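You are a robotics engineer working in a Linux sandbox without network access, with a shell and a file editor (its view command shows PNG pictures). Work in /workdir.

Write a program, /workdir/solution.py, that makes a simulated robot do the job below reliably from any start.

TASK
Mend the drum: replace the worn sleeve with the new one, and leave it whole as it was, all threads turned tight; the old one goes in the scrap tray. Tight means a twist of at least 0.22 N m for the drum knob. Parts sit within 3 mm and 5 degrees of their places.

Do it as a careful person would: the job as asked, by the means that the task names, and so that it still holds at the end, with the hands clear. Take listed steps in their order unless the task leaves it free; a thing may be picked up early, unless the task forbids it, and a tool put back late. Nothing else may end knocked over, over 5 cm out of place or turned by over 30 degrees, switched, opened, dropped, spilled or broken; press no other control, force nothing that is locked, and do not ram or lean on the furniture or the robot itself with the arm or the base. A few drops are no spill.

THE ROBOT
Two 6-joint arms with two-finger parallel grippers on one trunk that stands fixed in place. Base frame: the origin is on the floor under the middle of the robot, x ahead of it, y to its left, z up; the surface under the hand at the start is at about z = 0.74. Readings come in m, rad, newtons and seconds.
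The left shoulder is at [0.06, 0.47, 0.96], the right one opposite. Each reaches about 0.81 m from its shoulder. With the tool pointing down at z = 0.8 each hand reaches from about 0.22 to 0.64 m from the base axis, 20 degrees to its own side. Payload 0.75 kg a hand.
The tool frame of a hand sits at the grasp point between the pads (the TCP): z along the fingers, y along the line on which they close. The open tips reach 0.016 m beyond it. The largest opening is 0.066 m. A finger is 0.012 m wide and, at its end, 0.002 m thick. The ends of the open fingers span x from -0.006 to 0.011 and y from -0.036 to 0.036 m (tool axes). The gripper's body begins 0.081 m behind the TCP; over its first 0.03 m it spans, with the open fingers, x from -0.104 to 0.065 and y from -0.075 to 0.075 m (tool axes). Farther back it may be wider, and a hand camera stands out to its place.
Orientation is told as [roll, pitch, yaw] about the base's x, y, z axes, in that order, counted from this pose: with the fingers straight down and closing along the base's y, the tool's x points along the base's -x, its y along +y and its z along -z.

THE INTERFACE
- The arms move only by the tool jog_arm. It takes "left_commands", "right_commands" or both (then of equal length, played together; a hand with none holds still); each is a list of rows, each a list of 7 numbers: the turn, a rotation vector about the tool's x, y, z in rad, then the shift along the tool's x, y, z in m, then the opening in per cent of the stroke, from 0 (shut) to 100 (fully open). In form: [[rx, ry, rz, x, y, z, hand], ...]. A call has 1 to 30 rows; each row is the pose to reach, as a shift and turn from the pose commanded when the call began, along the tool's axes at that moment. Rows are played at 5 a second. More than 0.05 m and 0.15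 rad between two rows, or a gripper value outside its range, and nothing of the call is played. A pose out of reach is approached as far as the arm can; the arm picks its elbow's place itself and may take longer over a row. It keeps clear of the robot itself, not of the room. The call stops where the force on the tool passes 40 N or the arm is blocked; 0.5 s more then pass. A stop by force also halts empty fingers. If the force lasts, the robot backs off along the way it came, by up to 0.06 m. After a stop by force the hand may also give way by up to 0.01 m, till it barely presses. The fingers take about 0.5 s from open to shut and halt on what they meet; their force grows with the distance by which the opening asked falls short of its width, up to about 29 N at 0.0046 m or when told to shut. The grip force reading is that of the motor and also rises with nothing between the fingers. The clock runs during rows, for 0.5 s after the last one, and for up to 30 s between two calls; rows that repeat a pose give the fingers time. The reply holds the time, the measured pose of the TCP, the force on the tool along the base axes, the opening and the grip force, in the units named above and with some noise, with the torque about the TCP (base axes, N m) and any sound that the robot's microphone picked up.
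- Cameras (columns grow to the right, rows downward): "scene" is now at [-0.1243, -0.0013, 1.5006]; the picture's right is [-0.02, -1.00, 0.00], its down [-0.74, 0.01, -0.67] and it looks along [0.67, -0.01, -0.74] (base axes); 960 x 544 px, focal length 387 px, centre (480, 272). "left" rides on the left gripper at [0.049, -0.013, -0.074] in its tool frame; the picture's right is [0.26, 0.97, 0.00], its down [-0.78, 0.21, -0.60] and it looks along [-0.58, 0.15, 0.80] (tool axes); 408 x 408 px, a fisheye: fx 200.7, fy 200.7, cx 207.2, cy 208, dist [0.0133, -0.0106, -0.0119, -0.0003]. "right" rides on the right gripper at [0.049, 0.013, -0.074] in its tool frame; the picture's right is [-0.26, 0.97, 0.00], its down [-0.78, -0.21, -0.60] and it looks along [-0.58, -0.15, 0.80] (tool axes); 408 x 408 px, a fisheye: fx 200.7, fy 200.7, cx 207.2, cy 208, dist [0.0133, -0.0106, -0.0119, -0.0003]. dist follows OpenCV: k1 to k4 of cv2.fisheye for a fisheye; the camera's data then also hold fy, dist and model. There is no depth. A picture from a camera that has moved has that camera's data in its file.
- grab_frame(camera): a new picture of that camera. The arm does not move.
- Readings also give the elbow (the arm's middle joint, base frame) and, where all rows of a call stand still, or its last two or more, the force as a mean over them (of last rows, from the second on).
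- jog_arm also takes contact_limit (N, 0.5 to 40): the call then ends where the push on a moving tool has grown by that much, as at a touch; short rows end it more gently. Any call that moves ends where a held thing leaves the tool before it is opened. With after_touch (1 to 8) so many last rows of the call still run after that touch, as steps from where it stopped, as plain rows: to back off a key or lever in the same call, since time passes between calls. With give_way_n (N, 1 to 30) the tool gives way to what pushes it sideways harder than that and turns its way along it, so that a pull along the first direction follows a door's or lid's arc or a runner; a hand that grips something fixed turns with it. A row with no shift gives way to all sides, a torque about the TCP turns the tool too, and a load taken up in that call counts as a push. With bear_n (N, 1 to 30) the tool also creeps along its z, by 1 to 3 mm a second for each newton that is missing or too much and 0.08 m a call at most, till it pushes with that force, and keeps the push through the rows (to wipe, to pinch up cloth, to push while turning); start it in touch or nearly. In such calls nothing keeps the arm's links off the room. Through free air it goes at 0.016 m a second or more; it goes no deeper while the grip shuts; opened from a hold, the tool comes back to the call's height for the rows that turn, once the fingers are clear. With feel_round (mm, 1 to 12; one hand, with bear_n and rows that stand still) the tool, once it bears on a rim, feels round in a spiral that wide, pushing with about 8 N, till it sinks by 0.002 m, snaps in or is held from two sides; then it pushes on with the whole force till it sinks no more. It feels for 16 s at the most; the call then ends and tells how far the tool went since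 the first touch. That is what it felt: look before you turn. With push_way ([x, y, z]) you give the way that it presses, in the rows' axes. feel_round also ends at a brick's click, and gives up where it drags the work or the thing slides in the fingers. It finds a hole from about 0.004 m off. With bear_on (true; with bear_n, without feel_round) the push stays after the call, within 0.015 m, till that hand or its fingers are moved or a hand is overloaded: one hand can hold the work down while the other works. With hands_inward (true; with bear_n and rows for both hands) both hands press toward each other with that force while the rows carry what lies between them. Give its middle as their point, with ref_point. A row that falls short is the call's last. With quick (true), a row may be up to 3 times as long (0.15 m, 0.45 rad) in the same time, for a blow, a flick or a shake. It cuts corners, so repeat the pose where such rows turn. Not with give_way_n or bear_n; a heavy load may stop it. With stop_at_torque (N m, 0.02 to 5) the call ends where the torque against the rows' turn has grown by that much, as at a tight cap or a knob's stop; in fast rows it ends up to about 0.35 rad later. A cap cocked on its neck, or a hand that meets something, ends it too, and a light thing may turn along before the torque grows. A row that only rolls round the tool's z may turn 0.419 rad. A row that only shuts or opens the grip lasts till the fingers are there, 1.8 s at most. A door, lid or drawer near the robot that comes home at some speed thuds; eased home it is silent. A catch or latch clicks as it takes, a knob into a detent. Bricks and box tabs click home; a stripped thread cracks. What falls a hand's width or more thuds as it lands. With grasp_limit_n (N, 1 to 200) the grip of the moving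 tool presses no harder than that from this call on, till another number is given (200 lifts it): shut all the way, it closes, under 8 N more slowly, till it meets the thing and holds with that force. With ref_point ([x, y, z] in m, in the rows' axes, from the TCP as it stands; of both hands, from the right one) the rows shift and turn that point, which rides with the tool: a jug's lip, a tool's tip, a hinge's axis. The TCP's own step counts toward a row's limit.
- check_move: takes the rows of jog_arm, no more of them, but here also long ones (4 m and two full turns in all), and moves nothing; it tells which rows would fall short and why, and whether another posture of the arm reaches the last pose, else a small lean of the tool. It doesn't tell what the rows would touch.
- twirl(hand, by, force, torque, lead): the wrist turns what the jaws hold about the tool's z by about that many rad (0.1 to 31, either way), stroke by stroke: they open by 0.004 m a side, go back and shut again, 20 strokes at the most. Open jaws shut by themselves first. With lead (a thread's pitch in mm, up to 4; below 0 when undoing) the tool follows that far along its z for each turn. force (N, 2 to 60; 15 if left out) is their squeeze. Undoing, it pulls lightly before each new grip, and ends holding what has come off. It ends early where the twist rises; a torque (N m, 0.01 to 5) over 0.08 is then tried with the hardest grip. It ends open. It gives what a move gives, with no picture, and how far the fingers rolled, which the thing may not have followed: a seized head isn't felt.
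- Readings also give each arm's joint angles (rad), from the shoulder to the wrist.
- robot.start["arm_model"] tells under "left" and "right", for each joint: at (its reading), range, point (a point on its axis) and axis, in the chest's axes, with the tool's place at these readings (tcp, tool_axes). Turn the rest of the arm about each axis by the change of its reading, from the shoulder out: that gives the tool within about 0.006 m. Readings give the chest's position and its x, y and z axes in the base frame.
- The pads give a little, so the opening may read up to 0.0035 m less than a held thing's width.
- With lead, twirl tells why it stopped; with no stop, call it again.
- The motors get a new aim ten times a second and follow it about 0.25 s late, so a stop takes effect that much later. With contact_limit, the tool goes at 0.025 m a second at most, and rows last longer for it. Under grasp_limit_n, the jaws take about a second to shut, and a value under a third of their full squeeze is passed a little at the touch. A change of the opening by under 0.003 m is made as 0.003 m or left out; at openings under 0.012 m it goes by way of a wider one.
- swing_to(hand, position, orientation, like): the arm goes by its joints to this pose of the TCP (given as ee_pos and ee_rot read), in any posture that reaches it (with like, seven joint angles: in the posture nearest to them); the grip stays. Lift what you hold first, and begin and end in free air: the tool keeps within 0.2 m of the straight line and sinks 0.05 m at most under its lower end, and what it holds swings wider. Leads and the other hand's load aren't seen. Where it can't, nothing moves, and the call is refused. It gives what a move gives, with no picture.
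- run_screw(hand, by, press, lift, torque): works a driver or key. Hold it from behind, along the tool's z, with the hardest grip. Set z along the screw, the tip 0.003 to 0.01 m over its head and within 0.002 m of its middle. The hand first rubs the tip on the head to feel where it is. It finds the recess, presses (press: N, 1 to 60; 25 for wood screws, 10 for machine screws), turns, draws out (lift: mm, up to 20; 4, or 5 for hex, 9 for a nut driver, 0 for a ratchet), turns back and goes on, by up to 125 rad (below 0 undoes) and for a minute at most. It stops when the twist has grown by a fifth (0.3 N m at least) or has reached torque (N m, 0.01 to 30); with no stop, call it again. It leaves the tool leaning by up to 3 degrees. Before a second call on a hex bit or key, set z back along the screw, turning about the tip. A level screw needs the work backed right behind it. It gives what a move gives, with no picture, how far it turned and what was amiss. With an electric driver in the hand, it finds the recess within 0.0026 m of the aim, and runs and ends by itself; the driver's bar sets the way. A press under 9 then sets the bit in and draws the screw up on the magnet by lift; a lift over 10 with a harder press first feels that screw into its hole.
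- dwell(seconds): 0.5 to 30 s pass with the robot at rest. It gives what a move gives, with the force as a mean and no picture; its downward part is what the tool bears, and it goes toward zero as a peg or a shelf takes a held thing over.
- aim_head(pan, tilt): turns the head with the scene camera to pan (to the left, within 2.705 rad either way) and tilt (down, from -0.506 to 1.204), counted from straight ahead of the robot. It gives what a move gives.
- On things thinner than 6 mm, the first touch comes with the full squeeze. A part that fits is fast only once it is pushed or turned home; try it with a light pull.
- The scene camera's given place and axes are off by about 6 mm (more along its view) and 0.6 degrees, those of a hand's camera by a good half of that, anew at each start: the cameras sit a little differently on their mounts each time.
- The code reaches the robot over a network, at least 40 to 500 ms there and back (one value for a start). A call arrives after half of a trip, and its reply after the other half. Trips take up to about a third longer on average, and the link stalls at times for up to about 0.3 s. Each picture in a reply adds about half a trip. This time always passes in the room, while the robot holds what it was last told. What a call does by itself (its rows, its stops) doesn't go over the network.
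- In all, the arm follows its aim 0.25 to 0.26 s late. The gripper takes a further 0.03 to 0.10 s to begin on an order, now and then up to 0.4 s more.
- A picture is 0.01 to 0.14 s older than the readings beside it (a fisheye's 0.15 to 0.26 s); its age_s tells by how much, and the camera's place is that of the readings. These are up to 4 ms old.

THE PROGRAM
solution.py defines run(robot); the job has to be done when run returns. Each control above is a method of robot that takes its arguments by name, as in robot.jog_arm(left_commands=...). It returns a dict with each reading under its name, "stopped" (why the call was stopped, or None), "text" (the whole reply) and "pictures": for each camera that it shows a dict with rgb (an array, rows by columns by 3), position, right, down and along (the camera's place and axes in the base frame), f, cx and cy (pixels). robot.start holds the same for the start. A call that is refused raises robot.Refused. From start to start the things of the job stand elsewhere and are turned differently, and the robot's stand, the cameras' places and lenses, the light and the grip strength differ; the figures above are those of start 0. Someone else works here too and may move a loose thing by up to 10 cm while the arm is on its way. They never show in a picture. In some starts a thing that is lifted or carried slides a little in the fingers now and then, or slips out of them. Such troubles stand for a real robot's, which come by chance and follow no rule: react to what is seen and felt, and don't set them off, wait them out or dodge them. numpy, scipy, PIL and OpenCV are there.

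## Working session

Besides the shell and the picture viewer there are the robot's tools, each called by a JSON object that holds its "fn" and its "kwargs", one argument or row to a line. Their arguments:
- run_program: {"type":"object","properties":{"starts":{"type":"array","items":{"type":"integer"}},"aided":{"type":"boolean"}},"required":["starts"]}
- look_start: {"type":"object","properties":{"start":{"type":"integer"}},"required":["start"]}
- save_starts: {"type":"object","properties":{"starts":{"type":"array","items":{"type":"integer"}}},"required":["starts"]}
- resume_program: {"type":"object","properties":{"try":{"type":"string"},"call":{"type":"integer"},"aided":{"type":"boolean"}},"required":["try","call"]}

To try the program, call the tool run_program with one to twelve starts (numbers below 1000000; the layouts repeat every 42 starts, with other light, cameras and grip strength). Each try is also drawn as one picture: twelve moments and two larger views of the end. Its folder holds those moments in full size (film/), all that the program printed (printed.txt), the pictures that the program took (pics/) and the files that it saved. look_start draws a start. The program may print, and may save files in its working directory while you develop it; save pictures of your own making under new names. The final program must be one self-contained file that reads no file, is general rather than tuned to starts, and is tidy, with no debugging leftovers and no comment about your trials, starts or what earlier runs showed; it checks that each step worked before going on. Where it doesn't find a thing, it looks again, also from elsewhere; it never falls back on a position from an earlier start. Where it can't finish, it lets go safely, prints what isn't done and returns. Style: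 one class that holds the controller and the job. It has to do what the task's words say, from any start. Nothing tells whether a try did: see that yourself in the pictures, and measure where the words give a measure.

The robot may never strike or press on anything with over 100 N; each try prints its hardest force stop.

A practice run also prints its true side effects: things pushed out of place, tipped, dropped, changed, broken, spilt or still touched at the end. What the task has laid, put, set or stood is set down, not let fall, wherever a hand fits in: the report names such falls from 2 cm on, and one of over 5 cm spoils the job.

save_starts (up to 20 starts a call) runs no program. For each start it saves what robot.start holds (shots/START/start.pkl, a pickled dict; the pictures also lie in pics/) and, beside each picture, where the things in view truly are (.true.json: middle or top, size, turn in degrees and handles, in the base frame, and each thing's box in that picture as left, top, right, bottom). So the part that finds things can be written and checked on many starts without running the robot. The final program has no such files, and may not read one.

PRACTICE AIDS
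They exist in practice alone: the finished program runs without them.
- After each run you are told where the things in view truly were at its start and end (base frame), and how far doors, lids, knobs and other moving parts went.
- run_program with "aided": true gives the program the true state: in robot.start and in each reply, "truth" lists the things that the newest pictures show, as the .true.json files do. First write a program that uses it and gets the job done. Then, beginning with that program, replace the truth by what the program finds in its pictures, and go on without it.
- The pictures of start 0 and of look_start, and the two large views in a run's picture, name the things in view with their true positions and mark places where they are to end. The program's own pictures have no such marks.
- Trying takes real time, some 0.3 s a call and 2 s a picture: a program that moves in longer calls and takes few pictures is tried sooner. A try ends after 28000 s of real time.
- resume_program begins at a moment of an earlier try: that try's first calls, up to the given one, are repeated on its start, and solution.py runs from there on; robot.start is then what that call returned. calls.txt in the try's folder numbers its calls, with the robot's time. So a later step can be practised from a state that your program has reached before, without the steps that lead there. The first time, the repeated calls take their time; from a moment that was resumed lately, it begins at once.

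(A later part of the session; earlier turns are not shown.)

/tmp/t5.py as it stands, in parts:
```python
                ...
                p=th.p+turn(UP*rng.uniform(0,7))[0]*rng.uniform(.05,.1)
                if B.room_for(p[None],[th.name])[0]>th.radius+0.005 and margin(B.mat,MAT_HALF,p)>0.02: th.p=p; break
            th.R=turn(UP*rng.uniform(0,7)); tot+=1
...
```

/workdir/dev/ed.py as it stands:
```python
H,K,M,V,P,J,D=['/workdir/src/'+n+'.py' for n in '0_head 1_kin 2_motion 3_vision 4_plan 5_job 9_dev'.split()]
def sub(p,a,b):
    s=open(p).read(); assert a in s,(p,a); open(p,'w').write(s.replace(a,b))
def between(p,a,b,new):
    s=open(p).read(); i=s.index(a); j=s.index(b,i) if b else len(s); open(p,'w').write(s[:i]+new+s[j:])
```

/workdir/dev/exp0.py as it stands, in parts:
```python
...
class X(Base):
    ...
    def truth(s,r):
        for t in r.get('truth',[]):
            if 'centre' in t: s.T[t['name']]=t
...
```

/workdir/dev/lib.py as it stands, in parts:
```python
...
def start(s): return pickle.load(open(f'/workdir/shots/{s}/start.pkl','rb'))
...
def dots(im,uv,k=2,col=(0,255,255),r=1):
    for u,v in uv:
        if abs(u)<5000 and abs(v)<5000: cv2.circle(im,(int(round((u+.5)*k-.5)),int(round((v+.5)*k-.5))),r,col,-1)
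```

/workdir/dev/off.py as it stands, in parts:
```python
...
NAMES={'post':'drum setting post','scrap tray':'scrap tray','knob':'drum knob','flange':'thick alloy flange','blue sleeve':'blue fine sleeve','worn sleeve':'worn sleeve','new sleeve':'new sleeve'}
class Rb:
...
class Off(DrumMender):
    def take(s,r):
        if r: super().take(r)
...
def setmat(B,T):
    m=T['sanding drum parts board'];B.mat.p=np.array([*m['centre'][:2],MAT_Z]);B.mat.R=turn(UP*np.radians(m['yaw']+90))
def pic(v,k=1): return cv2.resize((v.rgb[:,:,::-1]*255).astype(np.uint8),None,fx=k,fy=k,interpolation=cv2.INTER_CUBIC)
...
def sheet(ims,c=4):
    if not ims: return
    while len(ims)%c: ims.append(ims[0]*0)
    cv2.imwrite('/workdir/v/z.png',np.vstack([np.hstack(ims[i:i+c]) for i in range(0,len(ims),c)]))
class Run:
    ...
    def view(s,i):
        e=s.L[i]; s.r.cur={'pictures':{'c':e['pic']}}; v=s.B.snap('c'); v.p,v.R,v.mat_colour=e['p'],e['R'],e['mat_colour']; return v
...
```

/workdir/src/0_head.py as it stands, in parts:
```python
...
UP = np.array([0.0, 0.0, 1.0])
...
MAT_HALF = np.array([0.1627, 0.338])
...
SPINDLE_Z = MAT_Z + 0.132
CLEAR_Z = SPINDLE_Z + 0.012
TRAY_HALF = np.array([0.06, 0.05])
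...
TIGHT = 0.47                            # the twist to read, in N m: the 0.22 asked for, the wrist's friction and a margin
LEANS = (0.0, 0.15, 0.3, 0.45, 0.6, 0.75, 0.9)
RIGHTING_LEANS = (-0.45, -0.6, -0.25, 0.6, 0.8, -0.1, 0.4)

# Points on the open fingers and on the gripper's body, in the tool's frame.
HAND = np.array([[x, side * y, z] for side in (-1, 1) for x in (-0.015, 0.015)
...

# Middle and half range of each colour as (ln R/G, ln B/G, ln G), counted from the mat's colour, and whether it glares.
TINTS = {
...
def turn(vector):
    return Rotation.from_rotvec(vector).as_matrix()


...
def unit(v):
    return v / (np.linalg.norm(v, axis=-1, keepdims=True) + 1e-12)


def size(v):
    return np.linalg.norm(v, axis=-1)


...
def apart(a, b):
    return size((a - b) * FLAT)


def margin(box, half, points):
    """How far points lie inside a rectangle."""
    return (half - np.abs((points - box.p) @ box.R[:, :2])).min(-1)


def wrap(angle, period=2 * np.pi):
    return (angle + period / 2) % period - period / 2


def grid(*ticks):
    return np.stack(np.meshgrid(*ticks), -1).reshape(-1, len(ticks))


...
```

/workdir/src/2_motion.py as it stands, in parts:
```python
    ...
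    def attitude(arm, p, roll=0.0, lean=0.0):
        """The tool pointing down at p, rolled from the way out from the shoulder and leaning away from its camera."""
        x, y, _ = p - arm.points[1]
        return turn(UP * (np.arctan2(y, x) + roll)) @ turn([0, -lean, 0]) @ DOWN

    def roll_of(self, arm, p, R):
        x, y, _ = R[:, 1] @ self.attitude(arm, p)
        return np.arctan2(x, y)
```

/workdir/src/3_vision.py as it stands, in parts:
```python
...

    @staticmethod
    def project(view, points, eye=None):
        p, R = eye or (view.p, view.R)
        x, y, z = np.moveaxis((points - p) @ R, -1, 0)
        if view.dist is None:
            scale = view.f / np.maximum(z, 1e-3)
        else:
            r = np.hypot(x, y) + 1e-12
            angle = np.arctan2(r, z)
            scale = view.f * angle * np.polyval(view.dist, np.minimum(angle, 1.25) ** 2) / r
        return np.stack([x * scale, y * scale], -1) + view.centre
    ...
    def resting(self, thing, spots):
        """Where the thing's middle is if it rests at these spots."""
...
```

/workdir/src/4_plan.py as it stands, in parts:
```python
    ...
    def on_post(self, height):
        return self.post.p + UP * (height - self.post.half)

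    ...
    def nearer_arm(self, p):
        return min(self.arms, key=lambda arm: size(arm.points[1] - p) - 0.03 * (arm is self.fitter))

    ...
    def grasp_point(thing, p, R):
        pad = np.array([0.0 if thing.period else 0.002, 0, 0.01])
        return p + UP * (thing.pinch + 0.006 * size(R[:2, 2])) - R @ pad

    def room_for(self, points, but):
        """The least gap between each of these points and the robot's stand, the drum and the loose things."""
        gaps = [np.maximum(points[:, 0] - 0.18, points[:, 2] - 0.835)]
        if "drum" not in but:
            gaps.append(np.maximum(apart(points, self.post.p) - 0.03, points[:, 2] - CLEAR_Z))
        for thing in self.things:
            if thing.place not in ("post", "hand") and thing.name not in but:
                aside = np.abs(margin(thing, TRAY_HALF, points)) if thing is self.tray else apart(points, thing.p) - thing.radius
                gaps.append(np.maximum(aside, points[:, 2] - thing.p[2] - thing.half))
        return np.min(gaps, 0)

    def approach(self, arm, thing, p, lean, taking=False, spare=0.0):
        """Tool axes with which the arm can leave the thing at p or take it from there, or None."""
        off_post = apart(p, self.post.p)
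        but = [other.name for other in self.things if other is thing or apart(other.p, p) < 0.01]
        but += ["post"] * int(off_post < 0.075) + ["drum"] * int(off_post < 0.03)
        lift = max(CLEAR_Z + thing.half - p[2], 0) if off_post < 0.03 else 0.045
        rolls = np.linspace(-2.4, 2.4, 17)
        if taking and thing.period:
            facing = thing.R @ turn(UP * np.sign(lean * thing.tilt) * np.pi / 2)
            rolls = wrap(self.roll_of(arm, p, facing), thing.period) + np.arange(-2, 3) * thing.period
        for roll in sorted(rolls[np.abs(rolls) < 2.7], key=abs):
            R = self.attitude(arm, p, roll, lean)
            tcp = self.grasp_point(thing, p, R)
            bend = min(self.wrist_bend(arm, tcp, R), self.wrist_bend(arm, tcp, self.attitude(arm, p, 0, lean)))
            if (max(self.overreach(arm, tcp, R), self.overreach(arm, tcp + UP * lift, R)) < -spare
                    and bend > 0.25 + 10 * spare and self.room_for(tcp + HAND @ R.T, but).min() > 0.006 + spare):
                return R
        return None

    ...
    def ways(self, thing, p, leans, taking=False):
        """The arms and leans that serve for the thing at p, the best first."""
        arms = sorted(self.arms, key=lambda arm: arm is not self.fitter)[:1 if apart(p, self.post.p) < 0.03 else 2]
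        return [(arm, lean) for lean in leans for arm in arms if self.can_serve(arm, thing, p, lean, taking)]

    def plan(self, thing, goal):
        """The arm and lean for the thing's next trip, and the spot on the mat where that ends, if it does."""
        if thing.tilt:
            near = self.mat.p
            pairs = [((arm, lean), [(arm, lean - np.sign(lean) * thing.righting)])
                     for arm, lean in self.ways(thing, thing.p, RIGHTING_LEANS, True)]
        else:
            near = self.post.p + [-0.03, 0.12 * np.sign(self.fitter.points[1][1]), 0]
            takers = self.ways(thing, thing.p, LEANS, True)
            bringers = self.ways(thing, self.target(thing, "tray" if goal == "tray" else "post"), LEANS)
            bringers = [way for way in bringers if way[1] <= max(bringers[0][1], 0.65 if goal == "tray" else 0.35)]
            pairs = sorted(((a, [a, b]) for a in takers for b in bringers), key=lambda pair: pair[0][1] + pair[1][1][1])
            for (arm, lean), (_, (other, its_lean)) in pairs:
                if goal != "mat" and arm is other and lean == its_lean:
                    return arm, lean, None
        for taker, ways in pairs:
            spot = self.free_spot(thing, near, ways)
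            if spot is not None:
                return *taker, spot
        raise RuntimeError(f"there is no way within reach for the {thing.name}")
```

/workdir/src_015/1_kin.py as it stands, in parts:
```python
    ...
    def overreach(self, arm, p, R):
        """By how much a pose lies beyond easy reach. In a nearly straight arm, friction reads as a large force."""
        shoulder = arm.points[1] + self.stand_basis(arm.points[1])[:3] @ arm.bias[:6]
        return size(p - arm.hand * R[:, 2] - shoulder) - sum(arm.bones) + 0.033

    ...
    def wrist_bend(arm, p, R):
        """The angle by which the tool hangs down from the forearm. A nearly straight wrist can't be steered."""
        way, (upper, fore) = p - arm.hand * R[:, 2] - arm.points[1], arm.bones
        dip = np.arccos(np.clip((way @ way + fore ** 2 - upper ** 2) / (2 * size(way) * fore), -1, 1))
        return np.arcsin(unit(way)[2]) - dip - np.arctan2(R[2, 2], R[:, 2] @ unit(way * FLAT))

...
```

```bash
cd /workdir && (timeout 500 python /tmp/t5.py 8 1 > /tmp/o1 & timeout 500 python /tmp/t5.py 8 2 > /tmp/o2; wait); cat /tmp/o1 /tmp/o2 | sed 's/there is no way within reach for the//' | cut -c1-200 | tail -50
```

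```text
25 l [0.  2.6] Kl Fl Bl Wl Wr Nl  blue sleeve [28.28 16.05 76.9 ] room 0.046 post 0.108 0
25 l [0.  2.6] Kl Fl Bl Wl Wr Nl  blue sleeve [27.36 14.66 76.9 ] room 0.043 post 0.105 0
25 l [0.  2.6] Kl Fl Bl Wl Wr Nl  blue sleeve [27.55 15.8  76.9 ] room 0.049 post 0.111 0
26 l [0.  2.6] Kl Fl Bl Wl Wr Nl Bl Fl  knob [40.29 18.   76.15] room 0.042 post 0.104 0
26 l [0.  2.6] Kl Fl Bl Wl Wr  new sleeve [28.42  9.11 76.9 ] room 0.037 post 0.099 0
26 l [0.  2.6] Kl Fl Bl Wl Wr  new sleeve [29.44 12.27 76.9 ] room 0.036 post 0.098 0
27 l [0.  2.6] Kl Fl Bl Wl Wr.15  new sleeve [45.92 24.77 76.9 ] room 0.042 post 0.113 0
27 l [0.  2.6] Kl Fl Bl Wl Wr.15 Nl Bl Fl  knob [48.8  22.5  76.15] room 0.028 post 0.090 0
27 l [0.  2.6] Kl Fl Bl Wl Wr.15  new sleeve [42.02 22.83 76.9 ] room 0.045 post 0.107 0
27 l [0.  2.6] Kl Fl Bl Wl Wr.15  new sleeve [47.11 23.78 76.9 ] room 0.037 post 0.102 0
28 l [0.45 1.1 ] Kl.3 Fl.3 Bl.3 Wl.3 Wr Nl.3 Bl Bl.3 Fl.3  knob [45.14 11.03 76.15] room 0.027 post 0.089 0
28 l [0.45 1.1 ] Kl.3 Fl.3 Bl.3 Wl.3 Wr Nl.3  blue sleeve [37.14 10.01 76.9 ] room 0.035 post 0.109 0
28 l [0.45 1.1 ] Kl.3 Fl.3 Bl.3 Wl.3 Wr Nl.3 Bl.3 Fl Fl.3  knob [34.7   7.06 76.15] room 0.049 post 0.111 0
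29 l [0.3 1.2] Kl.15 Fl.15 Bl.3 Wl.3 Wr  new sleeve [50.28 19.02 76.9 ] room 0.043 post 0.105 0
29 l [0.3 1.2] Kl.15 Fl.15 Bl.3 Wl.3 Wr Nl.3 Bl.6 Bl.3 Fl.15  knob [41.67 14.03 76.15] room 0.028 post 0.090 0
29 l [0.3 1.2] Kl.15 Fl.15 Bl.3 Wl.3 Wr Nl.3  blue sleeve [50.94 18.05 76.9 ] room 0.035 post 0.097 0
29 l [0.3 1.2] Kl.15 Fl.15 Bl.3 Wl.3 Wr Nl.3 Bl.3 Fl.15  knob [47.33 17.37 76.15] room 0.027 post 0.089 0
30 l [0.  2.6] Kl Fl Bl Wl Wr.3  new sleeve [57.56  8.55 76.9 ] room 0.068 post 0.130 0
30 l [0.  2.6] Kl Fl Bl Wl Wr.3  new sleeve [57.45 13.3  76.9 ] room 0.049 post 0.111 0
30 l [0.  2.6] Kl Fl Bl Wl Wr.3  new sleeve [57.25 11.21 76.9 ] room 0.053 post 0.115 0
30 l [0.  2.6] Kl Fl Bl Wl Wr.3  new sleeve [56.17 13.71 76.9 ] room 0.035 post 0.097 0
30 l [0.  2.6] Kl Fl Bl Wl Wr.3  new sleeve [58.69  9.85 76.9 ] room 0.071 post 0.133 0
31 l [0.3 1.2] Kl.15 Fl.15 Bl.3 Wl.3 Wr.15 Nl Nl.3 Bl.3 Fl.15  knob [59.16 25.12 76.15] room 0.033 post 0.095 0
32 l [0.  2.6] Kl Fl Bl Wl.3 Nl  blue sleeve [47.33 14.95 76.9 ] room 0.032 post 0.098 0
32 l [0.  2.6] Kl Fl Bl Wl.3 Nl Bl Fl  knob [40.85 21.2  76.15] room 0.048 post 0.110 0
33 l [0.  2.6] Kl.15 Fl.15 Bl.15 Wl.15 Wr.15 Nl.15 Bl.15 Fl.15  knob [42.13 20.25 76.15] room 0.049 post 0.111 0
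33 l [0.  2.6] Kl.15 Fl.15 Bl.15 Wl.15 Wr.15  new sleeve [50.22 24.65 76.9 ] room 0.039 post 0.101 0
34 l [0.  2.6] Kl Fl Bl Wl.3 Wr Nl Bl Fl  knob [31.59  9.47 76.15] room 0.028 post 0.090 0
35 l [0.  2.6] Kl Fl Bl Wl.15 Nl Bl  flange [21.93 32.17 75.5 ] room 0.039 post 0.232 0
35 l [0.  2.6] Kl Fl Bl Wl.15 Nl Bl  flange [25.41 34.34 75.5 ] room 0.074 post 0.220 0
35 l [0.  2.6] Kl Fl Bl Wl.15 Nl Bl  flange [36.08 28.04 75.5 ] room 0.040 post 0.107 0
35 l [0.  2.6] Kl Fl Bl Wl.15 Nl Bl  flange [30.63 24.08 75.5 ] room 0.052 post 0.114 0
35 l [0.  2.6] Kl Fl Bl Wl.15 Nl Bl  flange [22.73 35.05 75.5 ] room 0.047 post 0.244 0
36 l [0.  2.6] Kl Fl Bl Wl.15  new sleeve [44.95 14.93 76.9 ] room 0.040 post 0.102 0
36 l [0.  2.6] Kl Fl Bl Wl.15  new sleeve [45.7  14.99 76.9 ] room 0.036 post 0.105 0
37 l [0.  2.6] Kl Fl Bl Wl Wr Nl Bl Fl  knob [43.22 21.48 76.15] room 0.029 post 0.091 0
37 l [0.  2.6] Kl Fl Bl Wl Wr  new sleeve [46.03 20.05 76.9 ] room 0.031 post 0.093 0
37 l [0.  2.6] Kl Fl Bl Wl Wr Nl Bl  flange [34.59 20.58 75.5 ] room 0.033 post 0.095 0
37 l [0.  2.6] Kl Fl Bl Wl Wr Nl Bl  flange [26.24 30.45 75.5 ] room 0.082 post 0.224 0
37 l [0.  2.6] Kl Fl Bl Wl Wr Nl Bl  flange [26.04 30.94 75.5 ] room 0.080 post 0.229 0
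38 l [0.  2.6] Kl Fl Bl Wl Wr Nl  blue sleeve [31.31 26.01 76.9 ] room 0.035 post 0.102 0
38 l [0.  2.6] Kl Fl Bl Wl Wr Nl Bl  flange [34.53 26.49 75.5 ] room 0.033 post 0.096 0
38 l [0.  2.6] Kl Fl Bl Wl Wr Nl Bl Fl  knob [39.17 25.99 76.15] room 0.033 post 0.095 0
38 l [0.  2.6] Kl Fl Bl Wl Wr Nl Bl  flange [40.82 25.57 75.5 ] room 0.036 post 0.098 0
38 l [0.  2.6] Kl Fl Bl Wl Wr Nl Bl  flange [38.41 26.14 75.5 ] room 0.033 post 0.095 0
39 r [0.15 1.1 ] Kr.15 Fr.15 Br.15 Wr.15 Nl.15 Nr.15  blue sleeve [ 37.01 -11.14  76.9 ] room 0.036 post 0.098 0
39 r [0.15 1.1 ] Kr.15 Fr.15 Br.15 Wr.15 Nl Nr.15 Br.15 Fr.15  knob [37.32 -9.87 76.15] room 0.028 post 0.090 0
39 r [0.15 1.1 ] Kr.15 Fr.15 Br.15 Wr.15 Nl Nr.15  blue sleeve [ 37.45 -11.14  76.9 ] room 0.032 post 0.094 0
39 r [0.15 1.1 ] Kr.15 Fr.15 Br.15 Wr.15 Nl Nr.15  blue sleeve [36.48 -7.93 76.9 ] room 0.031 post 0.093 0
130 1048
```

```bash
cd /workdir && ls runs/015_start24 runs/015_start24/film; python -c "
import cv2,glob
for f in sorted(glob.glob('runs/015_start24/film/*'))[:2]: print(f,cv2.imread(f).shape)"; grep -c . runs/015_start24/calls.txt
```

```text
runs/015_start24:
calls.txt
film
film.png
log.pkl
notes.txt
pics
printed.txt
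solution.py

runs/015_start24/film:
00_0s.png
01_42s.png
02_97s.png
03_159s.png
04_257s.png
05_406s.png
06_609s.png
07_711s.png
08_831s.png
09_975s.png
10_1202s.png
11_1337s.png
runs/015_start24/film/00_0s.png (400, 640, 3)
runs/015_start24/film/01_42s.png (400, 640, 3)
692
```

View /workdir/start0/pics/000_scene.png

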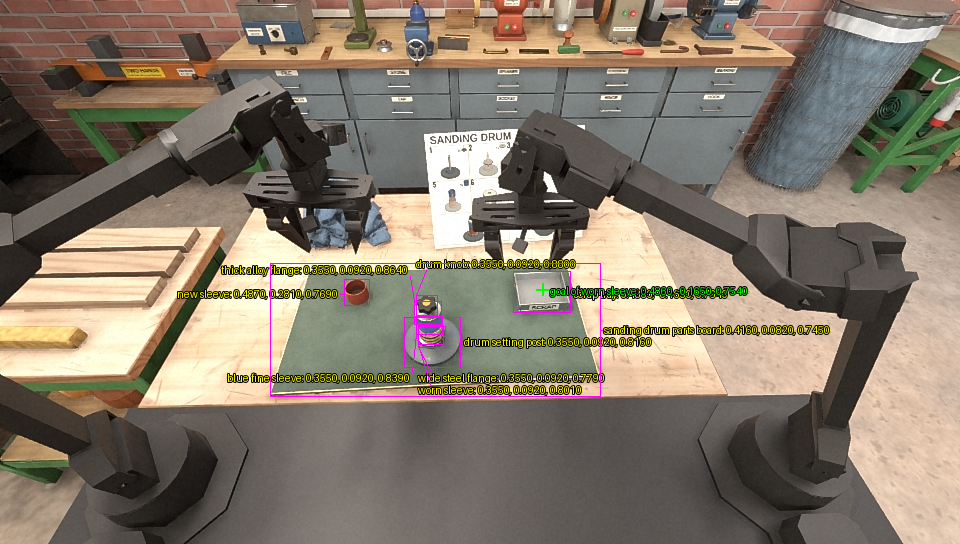

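```bash
cd /workdir && cat > /tmp/g.py <<'EOF'
exec(open('/workdir/dev/off.py').read())
ims=[]
def box(x,y,z):
    P=[]
    for k in range(3):
        t=[x,y,z]; t[k]=np.linspace(*t[k],25); P.append(grid(*t))
    return np.vstack(P)
for name in ('015_start24','015_start4','015_start39'):
    r=Run(name); B=r.B; n=0
    for i in range(6,len(r.L)):
        if 'dist' not in r.L[i]['pic'] and r.L[i-1]['arm'] and n<2:
            v=r.view(i); _,q,(p,R),w=r.L[i-1]['arm']; u=r.view(i-1); pc=r.L[i-1]['pic']
            Rc=np.array([pc['right'],pc['down'],pc['along']]).T; Q=u.R@Rc.T; p=u.p+Q@(p-pc['position']); R=Q@R
            im=pic(v,3); im=np.uint8(255*(im/255.)**0.6)
            dots(im,B.project(v,p+box((-.036,.036),(-.075,.075),(-.11,-.081))@R.T),3)
            dots(im,B.project(v,p+box((-.104,-.06),(-.024,.024),(-.13,-.095))@R.T),3,(0,0,255))
            ims.append(cv2.getRectSubPix(im,(480,420),tuple(map(float,B.project(v,p-0.08*R[:,2])*3)))); n+=1
sheet(ims,3)
EOF
python /tmp/g.py
```

```text
(no output)
```

View /workdir/v/z.png

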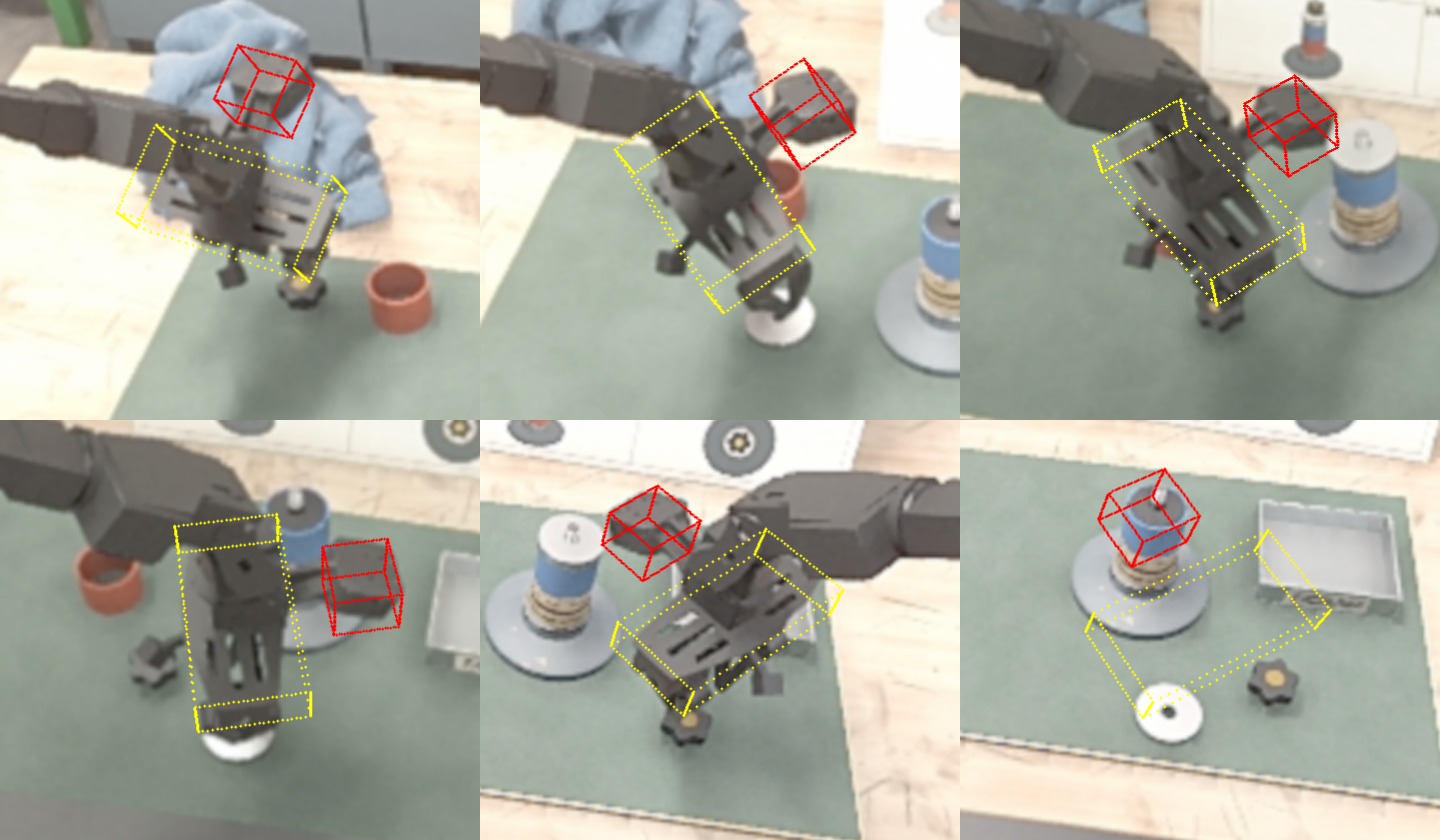

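```bash
cd /workdir && cat > /tmp/e.py <<'EOF'
exec(open('dev/ed.py').read())
between(H,"# Points on the open fingers","# Middle and half range",'''# Points on the open fingers, their rail, the bracket ahead of it and the camera behind it, in the tool's frame.
HAND = np.array([[x, side * y, z] for side in (-1, 1) for x in (-0.015, 0.015)
                 for y, z in ((0.036, 0.016), (0.047, -0.01), (0.06, -0.04))]
                + [[x, y, -0.079] for x in (-0.036, 0.0, 0.036) for y in np.linspace(-0.075, 0.075, 9)]
                + [[x, y, z] for x, z in ((-0.104, -0.095), (-0.082, -0.09), (-0.06, -0.09), (0.05, -0.07), (0.068, -0.075))
                   for y in (-0.025, 0.0, 0.025)])

''')
sub(P,'''            gaps.append(np.maximum(apart(points, self.post.p) - 0.03, points[:, 2] - CLEAR_Z))
''','''            gaps += [np.maximum(apart(points, self.post.p) - radius, points[:, 2] - top)
                     for radius, top in ((0.028, SPINDLE_Z - 0.013), (0.012, SPINDLE_Z))]
''')
sub(P,'''            bend = min(self.wrist_bend(arm, tcp, R), self.wrist_bend(arm, tcp, self.attitude(arm, p, 0, lean)))
''','')
sub(P,'''and bend > 0.25 + 10 * spare and self''','''and self.wrist_bend(arm, tcp, R) > 0.25 + 10 * spare
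                    and self''')
EOF
python /tmp/e.py; (timeout 500 python /tmp/t5.py 8 1 > /tmp/o1 & timeout 500 python /tmp/t5.py 8 2 > /tmp/o2; wait); cat /tmp/o1 /tmp/o2 | sed 's/there is no way within reach for the//' | cut -c1-200 | tail -40
```

```text
11 l [0.  2.6] Kl Fl Bl Wl.6 Nl Bl Fl  knob [28.46 25.32 76.15] room 0.037 post 0.099 0
11 l [0.  2.6] Kl Fl Bl Wl.6 Nl Bl Fl  knob [28.15 25.41 76.15] room 0.040 post 0.102 0
11 l [0.  2.6] Kl Fl Bl Wl.6 Nl Bl Fl  knob [33.83 26.22 76.15] room 0.027 post 0.089 0
12 l [0.  2.6] Kl Fl Bl Wl Wr.15 Nl Bl Fl  knob [34.42 26.31 76.15] room 0.029 post 0.091 0
14 l [0.  2.6] Kl Fl Bl Wl.3 Nl  blue sleeve [30.72 26.84 76.9 ] room 0.035 post 0.097 0
15 l [0.  2.6] Kl Fl Bl Wl.3 Wr  new sleeve [51.83  6.23 76.9 ] room 0.043 post 0.105 0
16 l [0.  2.6] Kl Fl Bl Wl Wr  new sleeve [48.42  7.72 76.9 ] room 0.035 post 0.097 0
17 l [0.  2.6] Kl Fl Bl Wl.6 Nl Bl Fl  knob [35.05 35.13 76.15] room 0.029 post 0.091 0
17 l [0.  2.6] Kl Fl Bl Wl.6 Nl Bl Fl  knob [34.61 34.36 76.15] room 0.027 post 0.089 0
25 l [0.  2.6] Kl Fl Bl Wl.6 Nl Bl.3 Fl  knob [26.53 14.27 76.15] room 0.047 post 0.109 0
26 l [0.  2.6] Kl Fl Bl Wl Wr Nl Bl Fl  knob [41.38 16.38 76.15] room 0.029 post 0.091 0
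30 l [0.  2.6] Kl Fl Bl Wl Wr.3  new sleeve [56.85  9.8  76.9 ] room 0.055 post 0.117 0
32 l [0.  2.6] Kl Fl Bl Wl.3 Nl Bl Fl  knob [30.03 14.68 76.15] room 0.034 post 0.096 0
37 l [0.  2.6] Kl Fl Bl Wl Wr  new sleeve [41.97 29.98 76.9 ] room 0.035 post 0.172 0
24 1200
1 l [0.  2.6] Kl Fl Bl Wl.3 Nl Bl Fl  knob [23.05 32.3  76.15] room 0.028 post 0.090 0
1 l [0.  2.6] Kl Fl Bl Wl.3 Nl.3 Bl Fl  knob [23.21 32.65 76.15] room 0.029 post 0.091 0
3 r [0.  2.6] Kr Fr Br Wr Nl Nr Br Fr  knob [ 38.63 -30.25  76.15] room 0.032 post 0.231 0
3 r [0.  2.6] Kr Fr Br Wr Nl.15 Nr Br Fr  knob [ 38.59 -28.19  76.15] room 0.032 post 0.210 0
6 l [0.  2.6] Kl Fl Bl Wl.6 Nl Bl.3 Fl  knob [28.22 18.4  76.15] room 0.035 post 0.097 0
8 l [0.  2.6] Kl Fl Bl Wl.3 Nl Bl Fl  knob [26.26 18.87 76.15] room 0.039 post 0.101 0
9 l [0.  2.6] Kl Fl Bl Wl Wr Nl Bl Fl  knob [26.12 18.34 76.15] room 0.033 post 0.095 0
12 l [0.  2.6] Kl Fl Bl Wl Wr.15 Nl Bl  flange [41.58 29.72 75.5 ] room 0.032 post 0.094 0
14 l [0.  2.6] Kl Fl Bl Wl.3 Nl  blue sleeve [29.83 25.5  76.9 ] room 0.035 post 0.097 0
14 l [0.  2.6] Kl Fl Bl Wl.3 Nl  blue sleeve [29.08 24.45 76.9 ] room 0.037 post 0.099 0
15 l [0.  2.6] Kl Fl Bl Wl.3 Wr  new sleeve [51.58  4.67 76.9 ] room 0.042 post 0.104 0
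15 l [0.  2.6] Kl Fl Bl Wl.3 Wr  new sleeve [59.91 -0.02 76.9 ] room 0.116 post 0.196 0
15 l [0.  2.6] Kl Fl Bl Wl.3 Wr  new sleeve [51.05  5.31 76.9 ] room 0.036 post 0.098 0
17 l [0.  2.6] Kl Fl Bl Wl.6 Nl.15 Bl Fl  knob [36.42 36.74 76.15] room 0.034 post 0.096 0
19 l [0.  2.6] Kl Fl Bl Wl.45 Nl Bl Fl  knob [23.48 15.97 76.15] room 0.046 post 0.108 0
23 l [0.  2.6] Kl.15 Fl Bl.15 Wl.15 Wr Nl.15 Bl.15 Fl  knob [27.89  7.83 76.15] room 0.040 post 0.102 0
24 l [0.3 1.2] Kl.15 Fl.15 Bl.15 Wl.15 Wr.15 Nl.15 Bl.15 Fl.15  knob [45.89 17.14 76.15] room 0.031 post 0.093 0
26 l [0.  2.6] Kl Fl Bl Wl Wr Nl Bl Fl  knob [39.8  17.26 76.15] room 0.034 post 0.096 0
29 l [0.3 1.2] Kl.15 Fl.15 Bl.3 Wl.3 Wr  new sleeve [51.62 17.78 76.9 ] room 0.033 post 0.096 0
30 l [0.  2.6] Kl Fl Bl Wl Wr.3  new sleeve [56.2 13.1 76.9] room 0.037 post 0.099 0
30 l [0.  2.6] Kl Fl Bl Wl Wr.3  new sleeve [56.83 12.47 76.9 ] room 0.045 post 0.107 0
35 l [0.  2.6] Kl Fl Bl Wl.15 Nl Bl Fl  knob [35.42 25.79 76.15] room 0.029 post 0.091 0
38 l [0.  2.6] Kl Fl Bl Wl Wr Nl  blue sleeve [26.69 21.31 76.9 ] room 0.041 post 0.103 0
39 r [0.15 1.1 ] Kr.15 Fr.15 Br.15 Wr.15 Nl Nr.15 Br.15 Fr.15  knob [ 42.43 -22.94  76.15] room 0.028 post 0.167 0
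24 1191
```

```bash
cd /workdir && cat > /tmp/e.py <<'EOF'
exec(open('dev/ed.py').read())
between(K,"    @staticmethod\n    def wrist_bend","    def take",'''    @staticmethod
    def wrist_bend(arm, p, R):
        """The angle by which the tool hangs down from the forearm. A nearly straight wrist can't be steered."""
        way, (upper, fore) = p - arm.hand * R[:, 2] - arm.points[1], arm.bones
        dip = np.arccos(np.clip((way @ way + fore ** 2 - upper ** 2) / (2 * size(way) * fore), -1, 1))
        axis = unit(np.cross(UP, way))
        forearm = turn(dip * axis) @ unit(way)
        return np.arccos(forearm @ R[:, 2]) * np.sign(np.cross(forearm, R[:, 2]) @ axis)

''')
sub(P,"np.linspace(-2.4, 2.4, 17)","np.linspace(-2.55, 2.55, 35)")
EOF
python /tmp/e.py; cat > /tmp/t7.py <<'EOF'
exec(open('/workdir/dev/off.py').read())
import sys
rng=np.random.default_rng(0); S={}
for s in range(int(sys.argv[1]),40,2):
  d=start(s);T=truth(s)
  if 'sanding drum parts board' not in T: continue
  B=Off(Rb(d)); setmat(B,T)
  for th in B.things:
        th.p=np.array(T[NAMES[th.name]]['centre']); th.R=turn(UP*np.radians(T[NAMES[th.name]]['yaw'] or 0))
  B.post.p[2]=.76; B.fitter = B.nearer_arm(B.post.p)
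  for th in (B.knob,B.flange,B.blue):
    p0=th.p
    for k,lie in enumerate(th.lies):
      for r in (0.06,0.08,0.095,0.12,0.16):
        vars(th).update(lie); th.place='astray'
        th.p=B.resting(th,B.post.p+turn(UP*rng.uniform(0,7))[0]*r); th.R=turn(UP*rng.uniform(0,7))@turn([th.tilt,0,0])
        try: B.plan(th,'post'); ok=1
        except RuntimeError: ok=0
        S.setdefault((th.name,k),{}).setdefault(r,[]).append((ok,bool(ok or B.ways(th,th.p,RIGHTING_LEANS if k else LEANS,True))))
    vars(th).update(th.lies[0],p=p0,place='post')
for k,v in S.items(): print(k,*['%s:%d/%d/%d'%(r,*np.sum(a,0),len(a)) for r,a in v.items()])
EOF
(timeout 500 python /tmp/t7.py 0 > /tmp/o1 & timeout 500 python /tmp/t5.py 8 2 > /tmp/o2; wait); cat /tmp/o1 /tmp/o2 | sed 's/there is no way within reach for the//' | cut -c1-200 | tail -40
```

```text
('knob', 0) 0.06:13/13/20 0.08:1/1/20 0.095:6/6/20 0.12:17/17/20 0.16:18/18/20
('knob', 1) 0.06:0/0/20 0.08:0/0/20 0.095:0/0/20 0.12:5/5/20 0.16:10/10/20
('knob', 2) 0.06:2/2/20 0.08:0/0/20 0.095:2/2/20 0.12:7/7/20 0.16:11/11/20
('knob', 3) 0.06:10/10/20 0.08:0/0/20 0.095:9/9/20 0.12:15/15/20 0.16:17/17/20
('flange', 0) 0.06:15/15/20 0.08:3/3/20 0.095:12/12/20 0.12:19/19/20 0.16:19/19/20
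('blue sleeve', 0) 0.06:18/18/20 0.08:13/13/20 0.095:16/16/20 0.12:19/19/20 0.16:20/20/20
('blue sleeve', 1) 0.06:3/3/20 0.08:1/1/20 0.095:2/2/20 0.12:13/13/20 0.16:16/16/20
1 l [0.  2.6] Kl Fl Bl Wl.3 Nl Bl Fl  knob [23.05 32.3  76.15] room 0.028 post 0.090 0
1 l [0.  2.6] Kl Fl Bl Wl.3 Nl.3 Bl Fl  knob [23.21 32.65 76.15] room 0.029 post 0.091 0
3 r [0.  2.6] Kr Fr Br Wr Nl Nr Br Fr  knob [ 38.63 -30.25  76.15] room 0.032 post 0.231 0
3 r [0.  2.6] Kr Fr Br Wr Nl.15 Nr Br Fr  knob [ 38.59 -28.19  76.15] room 0.032 post 0.210 0
6 l [0.  2.6] Kl Fl Bl Wl.6 Nl Bl.3 Fl  knob [28.22 18.4  76.15] room 0.035 post 0.097 0
8 l [0.  2.6] Kl Fl Bl Wl.3 Nl Bl Fl  knob [26.26 18.87 76.15] room 0.039 post 0.101 0
9 l [0.  2.6] Kl Fl Bl Wl Wr Nl Bl Fl  knob [26.12 18.34 76.15] room 0.033 post 0.095 0
12 l [0.  2.6] Kl Fl Bl Wl Wr.15 Nl Bl  flange [41.58 29.72 75.5 ] room 0.032 post 0.094 0
14 l [0.  2.6] Kl Fl Bl Wl.3 Nl Bl Fl  knob [32.24 28.57 76.15] room 0.036 post 0.098 0
15 l [0.  2.6] Kl Fl Bl Wl.3 Wr  new sleeve [51.05  5.31 76.9 ] room 0.036 post 0.098 0
16 l [0.  2.6] Kl Fl Bl Wl Wr  new sleeve [48.4   7.29 76.9 ] room 0.035 post 0.097 0
22 l [0.  2.6] Kl Fl Bl Wl Wr Nl.15 Bl Fl  knob [34.39 21.1  76.15] room 0.026 post 0.088 0
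25 l [0.  2.6] Kl Fl Bl Wl.6 Nl Bl.3  flange [27.64 14.5  75.5 ] room 0.040 post 0.102 0
30 l [0.  2.6] Kl Fl Bl Wl Wr.3  new sleeve [56.83 12.47 76.9 ] room 0.045 post 0.107 0
30 l [0.  2.6] Kl Fl Bl Wl Wr.3  new sleeve [56.4 13.2 76.9] room 0.039 post 0.101 0
37 l [0.  2.6] Kl Fl Bl Wl Wr  new sleeve [42.06 30.46 76.9 ] room 0.033 post 0.177 0
38 l [0.  2.6] Kl Fl Bl Wl Wr Nl  blue sleeve [26.69 21.31 76.9 ] room 0.041 post 0.103 0
39 r [0.15 1.1 ] Kr.15 Fr.15 Br.15 Wr.15 Nl Nr.15 Br.15 Fr.15  knob [ 42.43 -22.94  76.15] room 0.028 post 0.167 0
18 1197
```

```bash
cd /workdir && cat > /tmp/e.py <<'EOF'
exec(open('dev/ed.py').read())
sub(H,'''HAND = np.array([[x, side * y, z] for side in (-1, 1) for x in (-0.015, 0.015)
                 for y, z in ((0.036, 0.016), (0.047, -0.01), (0.06, -0.04))]''','''HAND = np.array([[0.003 + edge * x, side * y, z] for side in (-1, 1) for edge in (-1, 1)
                 for x, y, z in ((0.007, 0.036, 0.016), (0.014, 0.047, -0.01), (0.022, 0.06, -0.04))]''')
between(P,"    def room_for",None,'''    def room_for(self, points, but, at_post=False):
        """The least gap between each of these points and the robot's stand, the drum and the things but one."""
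        gaps = [np.maximum(points[:, 0] - 0.18, points[:, 2] - 0.835)]
        if not at_post:
            gaps += [np.maximum(apart(points, self.post.p) - radius, points[:, 2] - top)
                     for radius, top in ((0.028, SPINDLE_Z - 0.013), (0.012, SPINDLE_Z))]
        for thing in self.things:
            if thing.place not in ("post", "hand") and thing is not but:
                aside = apart(points, thing.p) - thing.radius
                if thing is self.tray:
                    aside = np.abs(margin(thing, TRAY_HALF, points))
                gaps.append(np.maximum(aside, points[:, 2] - thing.p[2] - thing.half))
        return np.min(gaps, 0)

    def approach(self, arm, thing, p, lean, taking=False, least=-0.009):
        """Tool axes with which the arm can leave the thing at p or take it from there, or None.

        They have an easy margin of reach and of room if any have, and else the best there is, down to the least.
        """
        at_post = apart(p, self.post.p) < 0.03
        lift = max(CLEAR_Z + thing.half - p[2], 0) if at_post else 0.045
        rolls, best = np.linspace(-2.55, 2.55, 35), None
        if taking and thing.period:
            facing = thing.R @ turn(UP * np.sign(lean * thing.tilt) * np.pi / 2)
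            rolls = wrap(self.roll_of(arm, p, facing), thing.period) + np.arange(-2, 3) * thing.period
        for roll in sorted(rolls[np.abs(rolls) < 2.7], key=abs):
            R = self.attitude(arm, p, roll, lean)
            tcp = self.grasp_point(thing, p, R)
            spare = min(-self.overreach(arm, tcp, R), -self.overreach(arm, tcp + UP * lift, R),
                        (self.wrist_bend(arm, tcp, R) - 0.25) / 10,
                        self.room_for(tcp + HAND @ R.T, thing, at_post).min() - 0.006)
            if spare > EASY:
                return R
            if spare > least:
                best, least = R, spare + 0.0005
        return best

    def free_spot(self, thing, near, ways):
        """The nearest place on the mat with room for the thing that all these arms and leans serve, or None."""
        spots = grid(*[np.arange(0.04 - half, half - 0.039, 0.02) for half in MAT_HALF], [thing.half + thing.tipped])
        spots = self.mat.p + spots @ self.mat.R.T
        room = np.minimum(self.room_for(spots, thing), apart(spots, self.post.p) - 0.075)
        spots, cramped = spots[room > 0.042], room[room > 0.042] < 0.06
        for spot in spots[np.argsort(apart(spots, near) + cramped)]:
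            if (all(self.overreach(arm, spot, self.attitude(arm, spot, 0, max(lean, 0))) < -0.015 for arm, lean in ways)
                    and all(self.approach(arm, thing, spot, lean, least=EASY) is not None for arm, lean in ways)):
                return spot
        return None

    def target(self, thing, goal):
        return self.resting(thing, self.tray.p) if goal == "tray" else self.on_post(thing.seat)

    def ways(self, thing, p, leans, taking=False):
        """The arms and leans that serve for the thing at p, the best first. Only one arm works at the post."""
        arms = sorted(self.arms, key=lambda arm: arm is not self.fitter)[:1 if apart(p, self.post.p) < 0.03 else 2]
        for least in (EASY, -0.001, -0.006):
            ways = [(arm, lean) for lean in leans for arm in arms
                    if self.approach(arm, thing, p, lean, taking, least) is not None]
            if ways:
                return ways
        raise RuntimeError(f"there is no way within reach for the {thing.name}")

    def plan(self, thing, goal):
        """The arm and lean for the thing's next trip, and the spot on the mat where that ends, if it does."""
        if thing.tilt:
            near = self.mat.p
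            trips = [((arm, lean), [(arm, lean - np.sign(lean) * thing.righting)])
                     for arm, lean in self.ways(thing, thing.p, RIGHTING_LEANS, True)]
        else:
            near = self.post.p + [-0.03, 0.12 * np.sign(self.fitter.points[1][1]), 0]
            takers, bringers = self.ways(thing, thing.p, LEANS, True), self.ways(thing, self.target(thing, goal), LEANS)
            bringers = [way for way in bringers if way[1] <= max(bringers[0][1], 0.5 if goal == "tray" else 0.35)]
            pairs = sorted(((a, b) for a in takers for b in bringers), key=lambda pair: pair[0][1] + pair[1][1])
            for (arm, lean), (other, its_lean) in pairs:
                if goal != "mat" and arm is other and lean == its_lean:
                    return arm, lean, None
            trips = [(pair[0], pair) for pair in pairs]
        for taker, ways in trips:
            spot = self.free_spot(thing, near, ways)
            if spot is not None:
                return *taker, spot
        raise RuntimeError(f"there is no room to hand the {thing.name} on")

''')
sub(H,"LEANS = (0.0,","EASY = 0.004                            # the margin of reach and of room that is sought\nLEANS = (0.0,")
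EOF
python /tmp/e.py; sed -i 's/\[th.name\])/th)/g' /tmp/t5.py; sed -i 's/NAMESth)/NAMES[th.name])/g' /tmp/t5.py; (timeout 500 python /tmp/t7.py 0 > /tmp/o1 & timeout 500 python /tmp/t5.py 8 2 > /tmp/o2; wait); cat /tmp/o1 /tmp/o2 | sed 's/there is no way within reach for the//' | cut -c1-200 | tail -40;  timeout 500 python /tmp/t5.py 0 0 | grep '[lr]\.'
```

```text
1 l [0.  2.6] Kl Fl Bl Wl.3 Nl Bl Fl Kl 0.3
4 l [0.  2.6] Kl Fl Bl Wl.45 Nl Bl Fl Kl 0.3
5 l [0.  2.6] Kl Fl Bl Wl.3 Nl Bl Fl Kl 0.3
8 l [0.  2.6] Kl Fl Bl Wl.3 Nl Bl Fl Kl 0.3
10 l [0.45 1.1 ] Kl.3 Fl.3 Bl.3 Wl.3 Wr Nl.3 Bl.3 Fl.3 Kl.3 0.5
12 l [0.  2.6] Kl Fl Bl Wl Wr.15 Nl Bl Fl Kl 0.4
14 l [0.  2.6] Kl Fl Bl Wl.3 Nl Bl Fl Kl 0.3
15 l [0.  2.6] Kl Fl Bl Wl.3 Wr Nl.45 Nl Bl Fl Kl 0.5
16 l [0.  2.6] Kl Fl Bl Wl Wr Nl.45 Nl Bl Fl Kl 0.5
17 l [0.  2.6] Kl Fl Bl Wl Wr.3 Nl Bl Fl Kl 0.4
19 l [0.  2.6] Kl Fl Bl Wl.45 Nl Bl Fl Kl 0.3
20 l [0.45 1.1 ] Kl.3 Fl.3 Bl.3 Wl.3 Wr Nl.3 Bl.3 Fl.3 Kl.3 0.4
21 l [0.  2.6] Kl Fl Bl Wl Wr.15 Nl Bl Fl Kl 0.4
23 l [0.  2.6] Kl.15 Fl Bl.15 Wl.15 Wr Nl.15 Bl.15 Fl Kl.15 0.5
24 l [0.3 1.2] Kl.15 Fl.15 Bl.15 Wl.15 Wr.15 Nl.15 Bl.15 Fl.15 Kl.15 0.4
27 l [0.  2.6] Kl Fl Bl Wl Wr.15 Nl Bl Fl Kl 0.4
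28 l [0.45 1.1 ] Kl.3 Fl.3 Bl.3 Wl.3 Wr Nl.3 Bl.3 Fl.3 Kl.3 0.5
29 l [0.3 1.2] Kl.15 Fl.15 Bl.3 Wl.3 Wr Nl.3 Bl.3 Fl.15 Kl.15 0.5
30 l [0.  2.6] Kl Fl Bl Wl Wr.3 Nl.3 Bl Fl Kl 0.4
31 l [0.3 1.2] Kl.15 Fl.15 Bl.3 Wl.3 Wr.15 Nl.3 Bl.3 Fl.15 Kl.15 0.5
32 l [0.  2.6] Kl Fl Bl Wl.3 Nl Bl Fl Kl 0.3
33 l [0.  2.6] Kl.15 Fl.15 Bl.15 Wl.15 Wr.15 Nl.15 Bl.15 Fl.15 Kl.15 0.5
34 l [0.  2.6] Kl Fl Bl Wl.3 Wr Nl Bl Fl Kl 0.5
35 l [0.  2.6] Kl Fl Bl Wl.15 Nl Bl Fl Kl 0.3
36 l [0.  2.6] Kl Fl Bl Wl.15 Nl Bl Fl Kl 0.3
39 r [0.15 1.1 ] Kr.15 Fr.15 Br.15 Wr.15 Nl Nr.15 Br.15 Fr.15 Kr.15 0.4Traceback (most recent call last):
  File "/tmp/t7.py", line 19, in <module>
    S.setdefault((th.name,k),{}).setdefault(r,[]).append((ok,bool(ok or B.ways(th,th.p,RIGHTING_LEANS if k else LEANS,True))))
                                                                        ~~~~~~^^^^^^^^^^^^^^^^^^^^^^^^^^^^^^^^^^^^^^^^^^^^^
  File "<string>", line 874, in ways
RuntimeError: there is no way within reach for the knob
Traceback (most recent call last):
  File "/tmp/t5.py", line 21, in <module>
    a,l,sp=B.plan(th,g); o+=[th.name[0].upper()+a.name[0]+(str(l)[1:] if l else '')]
           ~~~~~~^^^^^^
  File "<string>", line 884, in plan
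  File "<string>", line 874, in ways
RuntimeError: there is no way within reach for the new sleeve

During handling of the above exception, another exception occurred:

Traceback (most recent call last):
  File "/tmp/t5.py", line 23, in <module>
    except RuntimeError as e: bad+=1; print(*o,e,th.p*100,'room %.3f post %.3f'%(B.room_for(th.p[None],th)[0],apart(th.p,B.post.p)),len(B.ways(th,th.p,LEANS,True)))
                                                                                                                                        ~~~~~~^^^^^^^^^^^^^^^^^^^^
  File "<string>", line 874, in ways
RuntimeError: there is no way within reach for the new sleeve
```

```bash
cd /workdir && sed -i 's/,len(B.ways(th,th.p,LEANS,True)))/)/' /tmp/t5.py; sed -i 's/bool(ok or B.ways(th,th.p,RIGHTING_LEANS if k else LEANS,True))/ok/' /tmp/t7.py; (timeout 500 python /tmp/t7.py 0 > /tmp/o1 & timeout 500 python /tmp/t5.py 8 2 > /tmp/o2; wait); cat /tmp/o1 /tmp/o2 | sed 's/there is no way within reach for the//' | cut -c1-200 | tail -40
```

```text
('knob', 0) 0.06:14/14/20 0.08:13/13/20 0.095:18/18/20 0.12:19/19/20 0.16:19/19/20
('knob', 1) 0.06:2/2/20 0.08:4/4/20 0.095:5/5/20 0.12:12/12/20 0.16:12/12/20
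('knob', 2) 0.06:3/3/20 0.08:1/1/20 0.095:5/5/20 0.12:10/10/20 0.16:13/13/20
('knob', 3) 0.06:6/6/20 0.08:14/14/20 0.095:17/17/20 0.12:17/17/20 0.16:20/20/20
('flange', 0) 0.06:13/13/20 0.08:16/16/20 0.095:17/17/20 0.12:20/20/20 0.16:20/20/20
('blue sleeve', 0) 0.06:19/19/20 0.08:17/17/20 0.095:20/20/20 0.12:20/20/20 0.16:20/20/20
('blue sleeve', 1) 0.06:9/9/20 0.08:3/3/20 0.095:13/13/20 0.12:17/17/20 0.16:18/18/20
30 l [0.  2.6] Kl Fl Bl Wl Wr.3  new sleeve [54.86  9.84 76.9 ] room 0.038 post 0.100
1 1213
```

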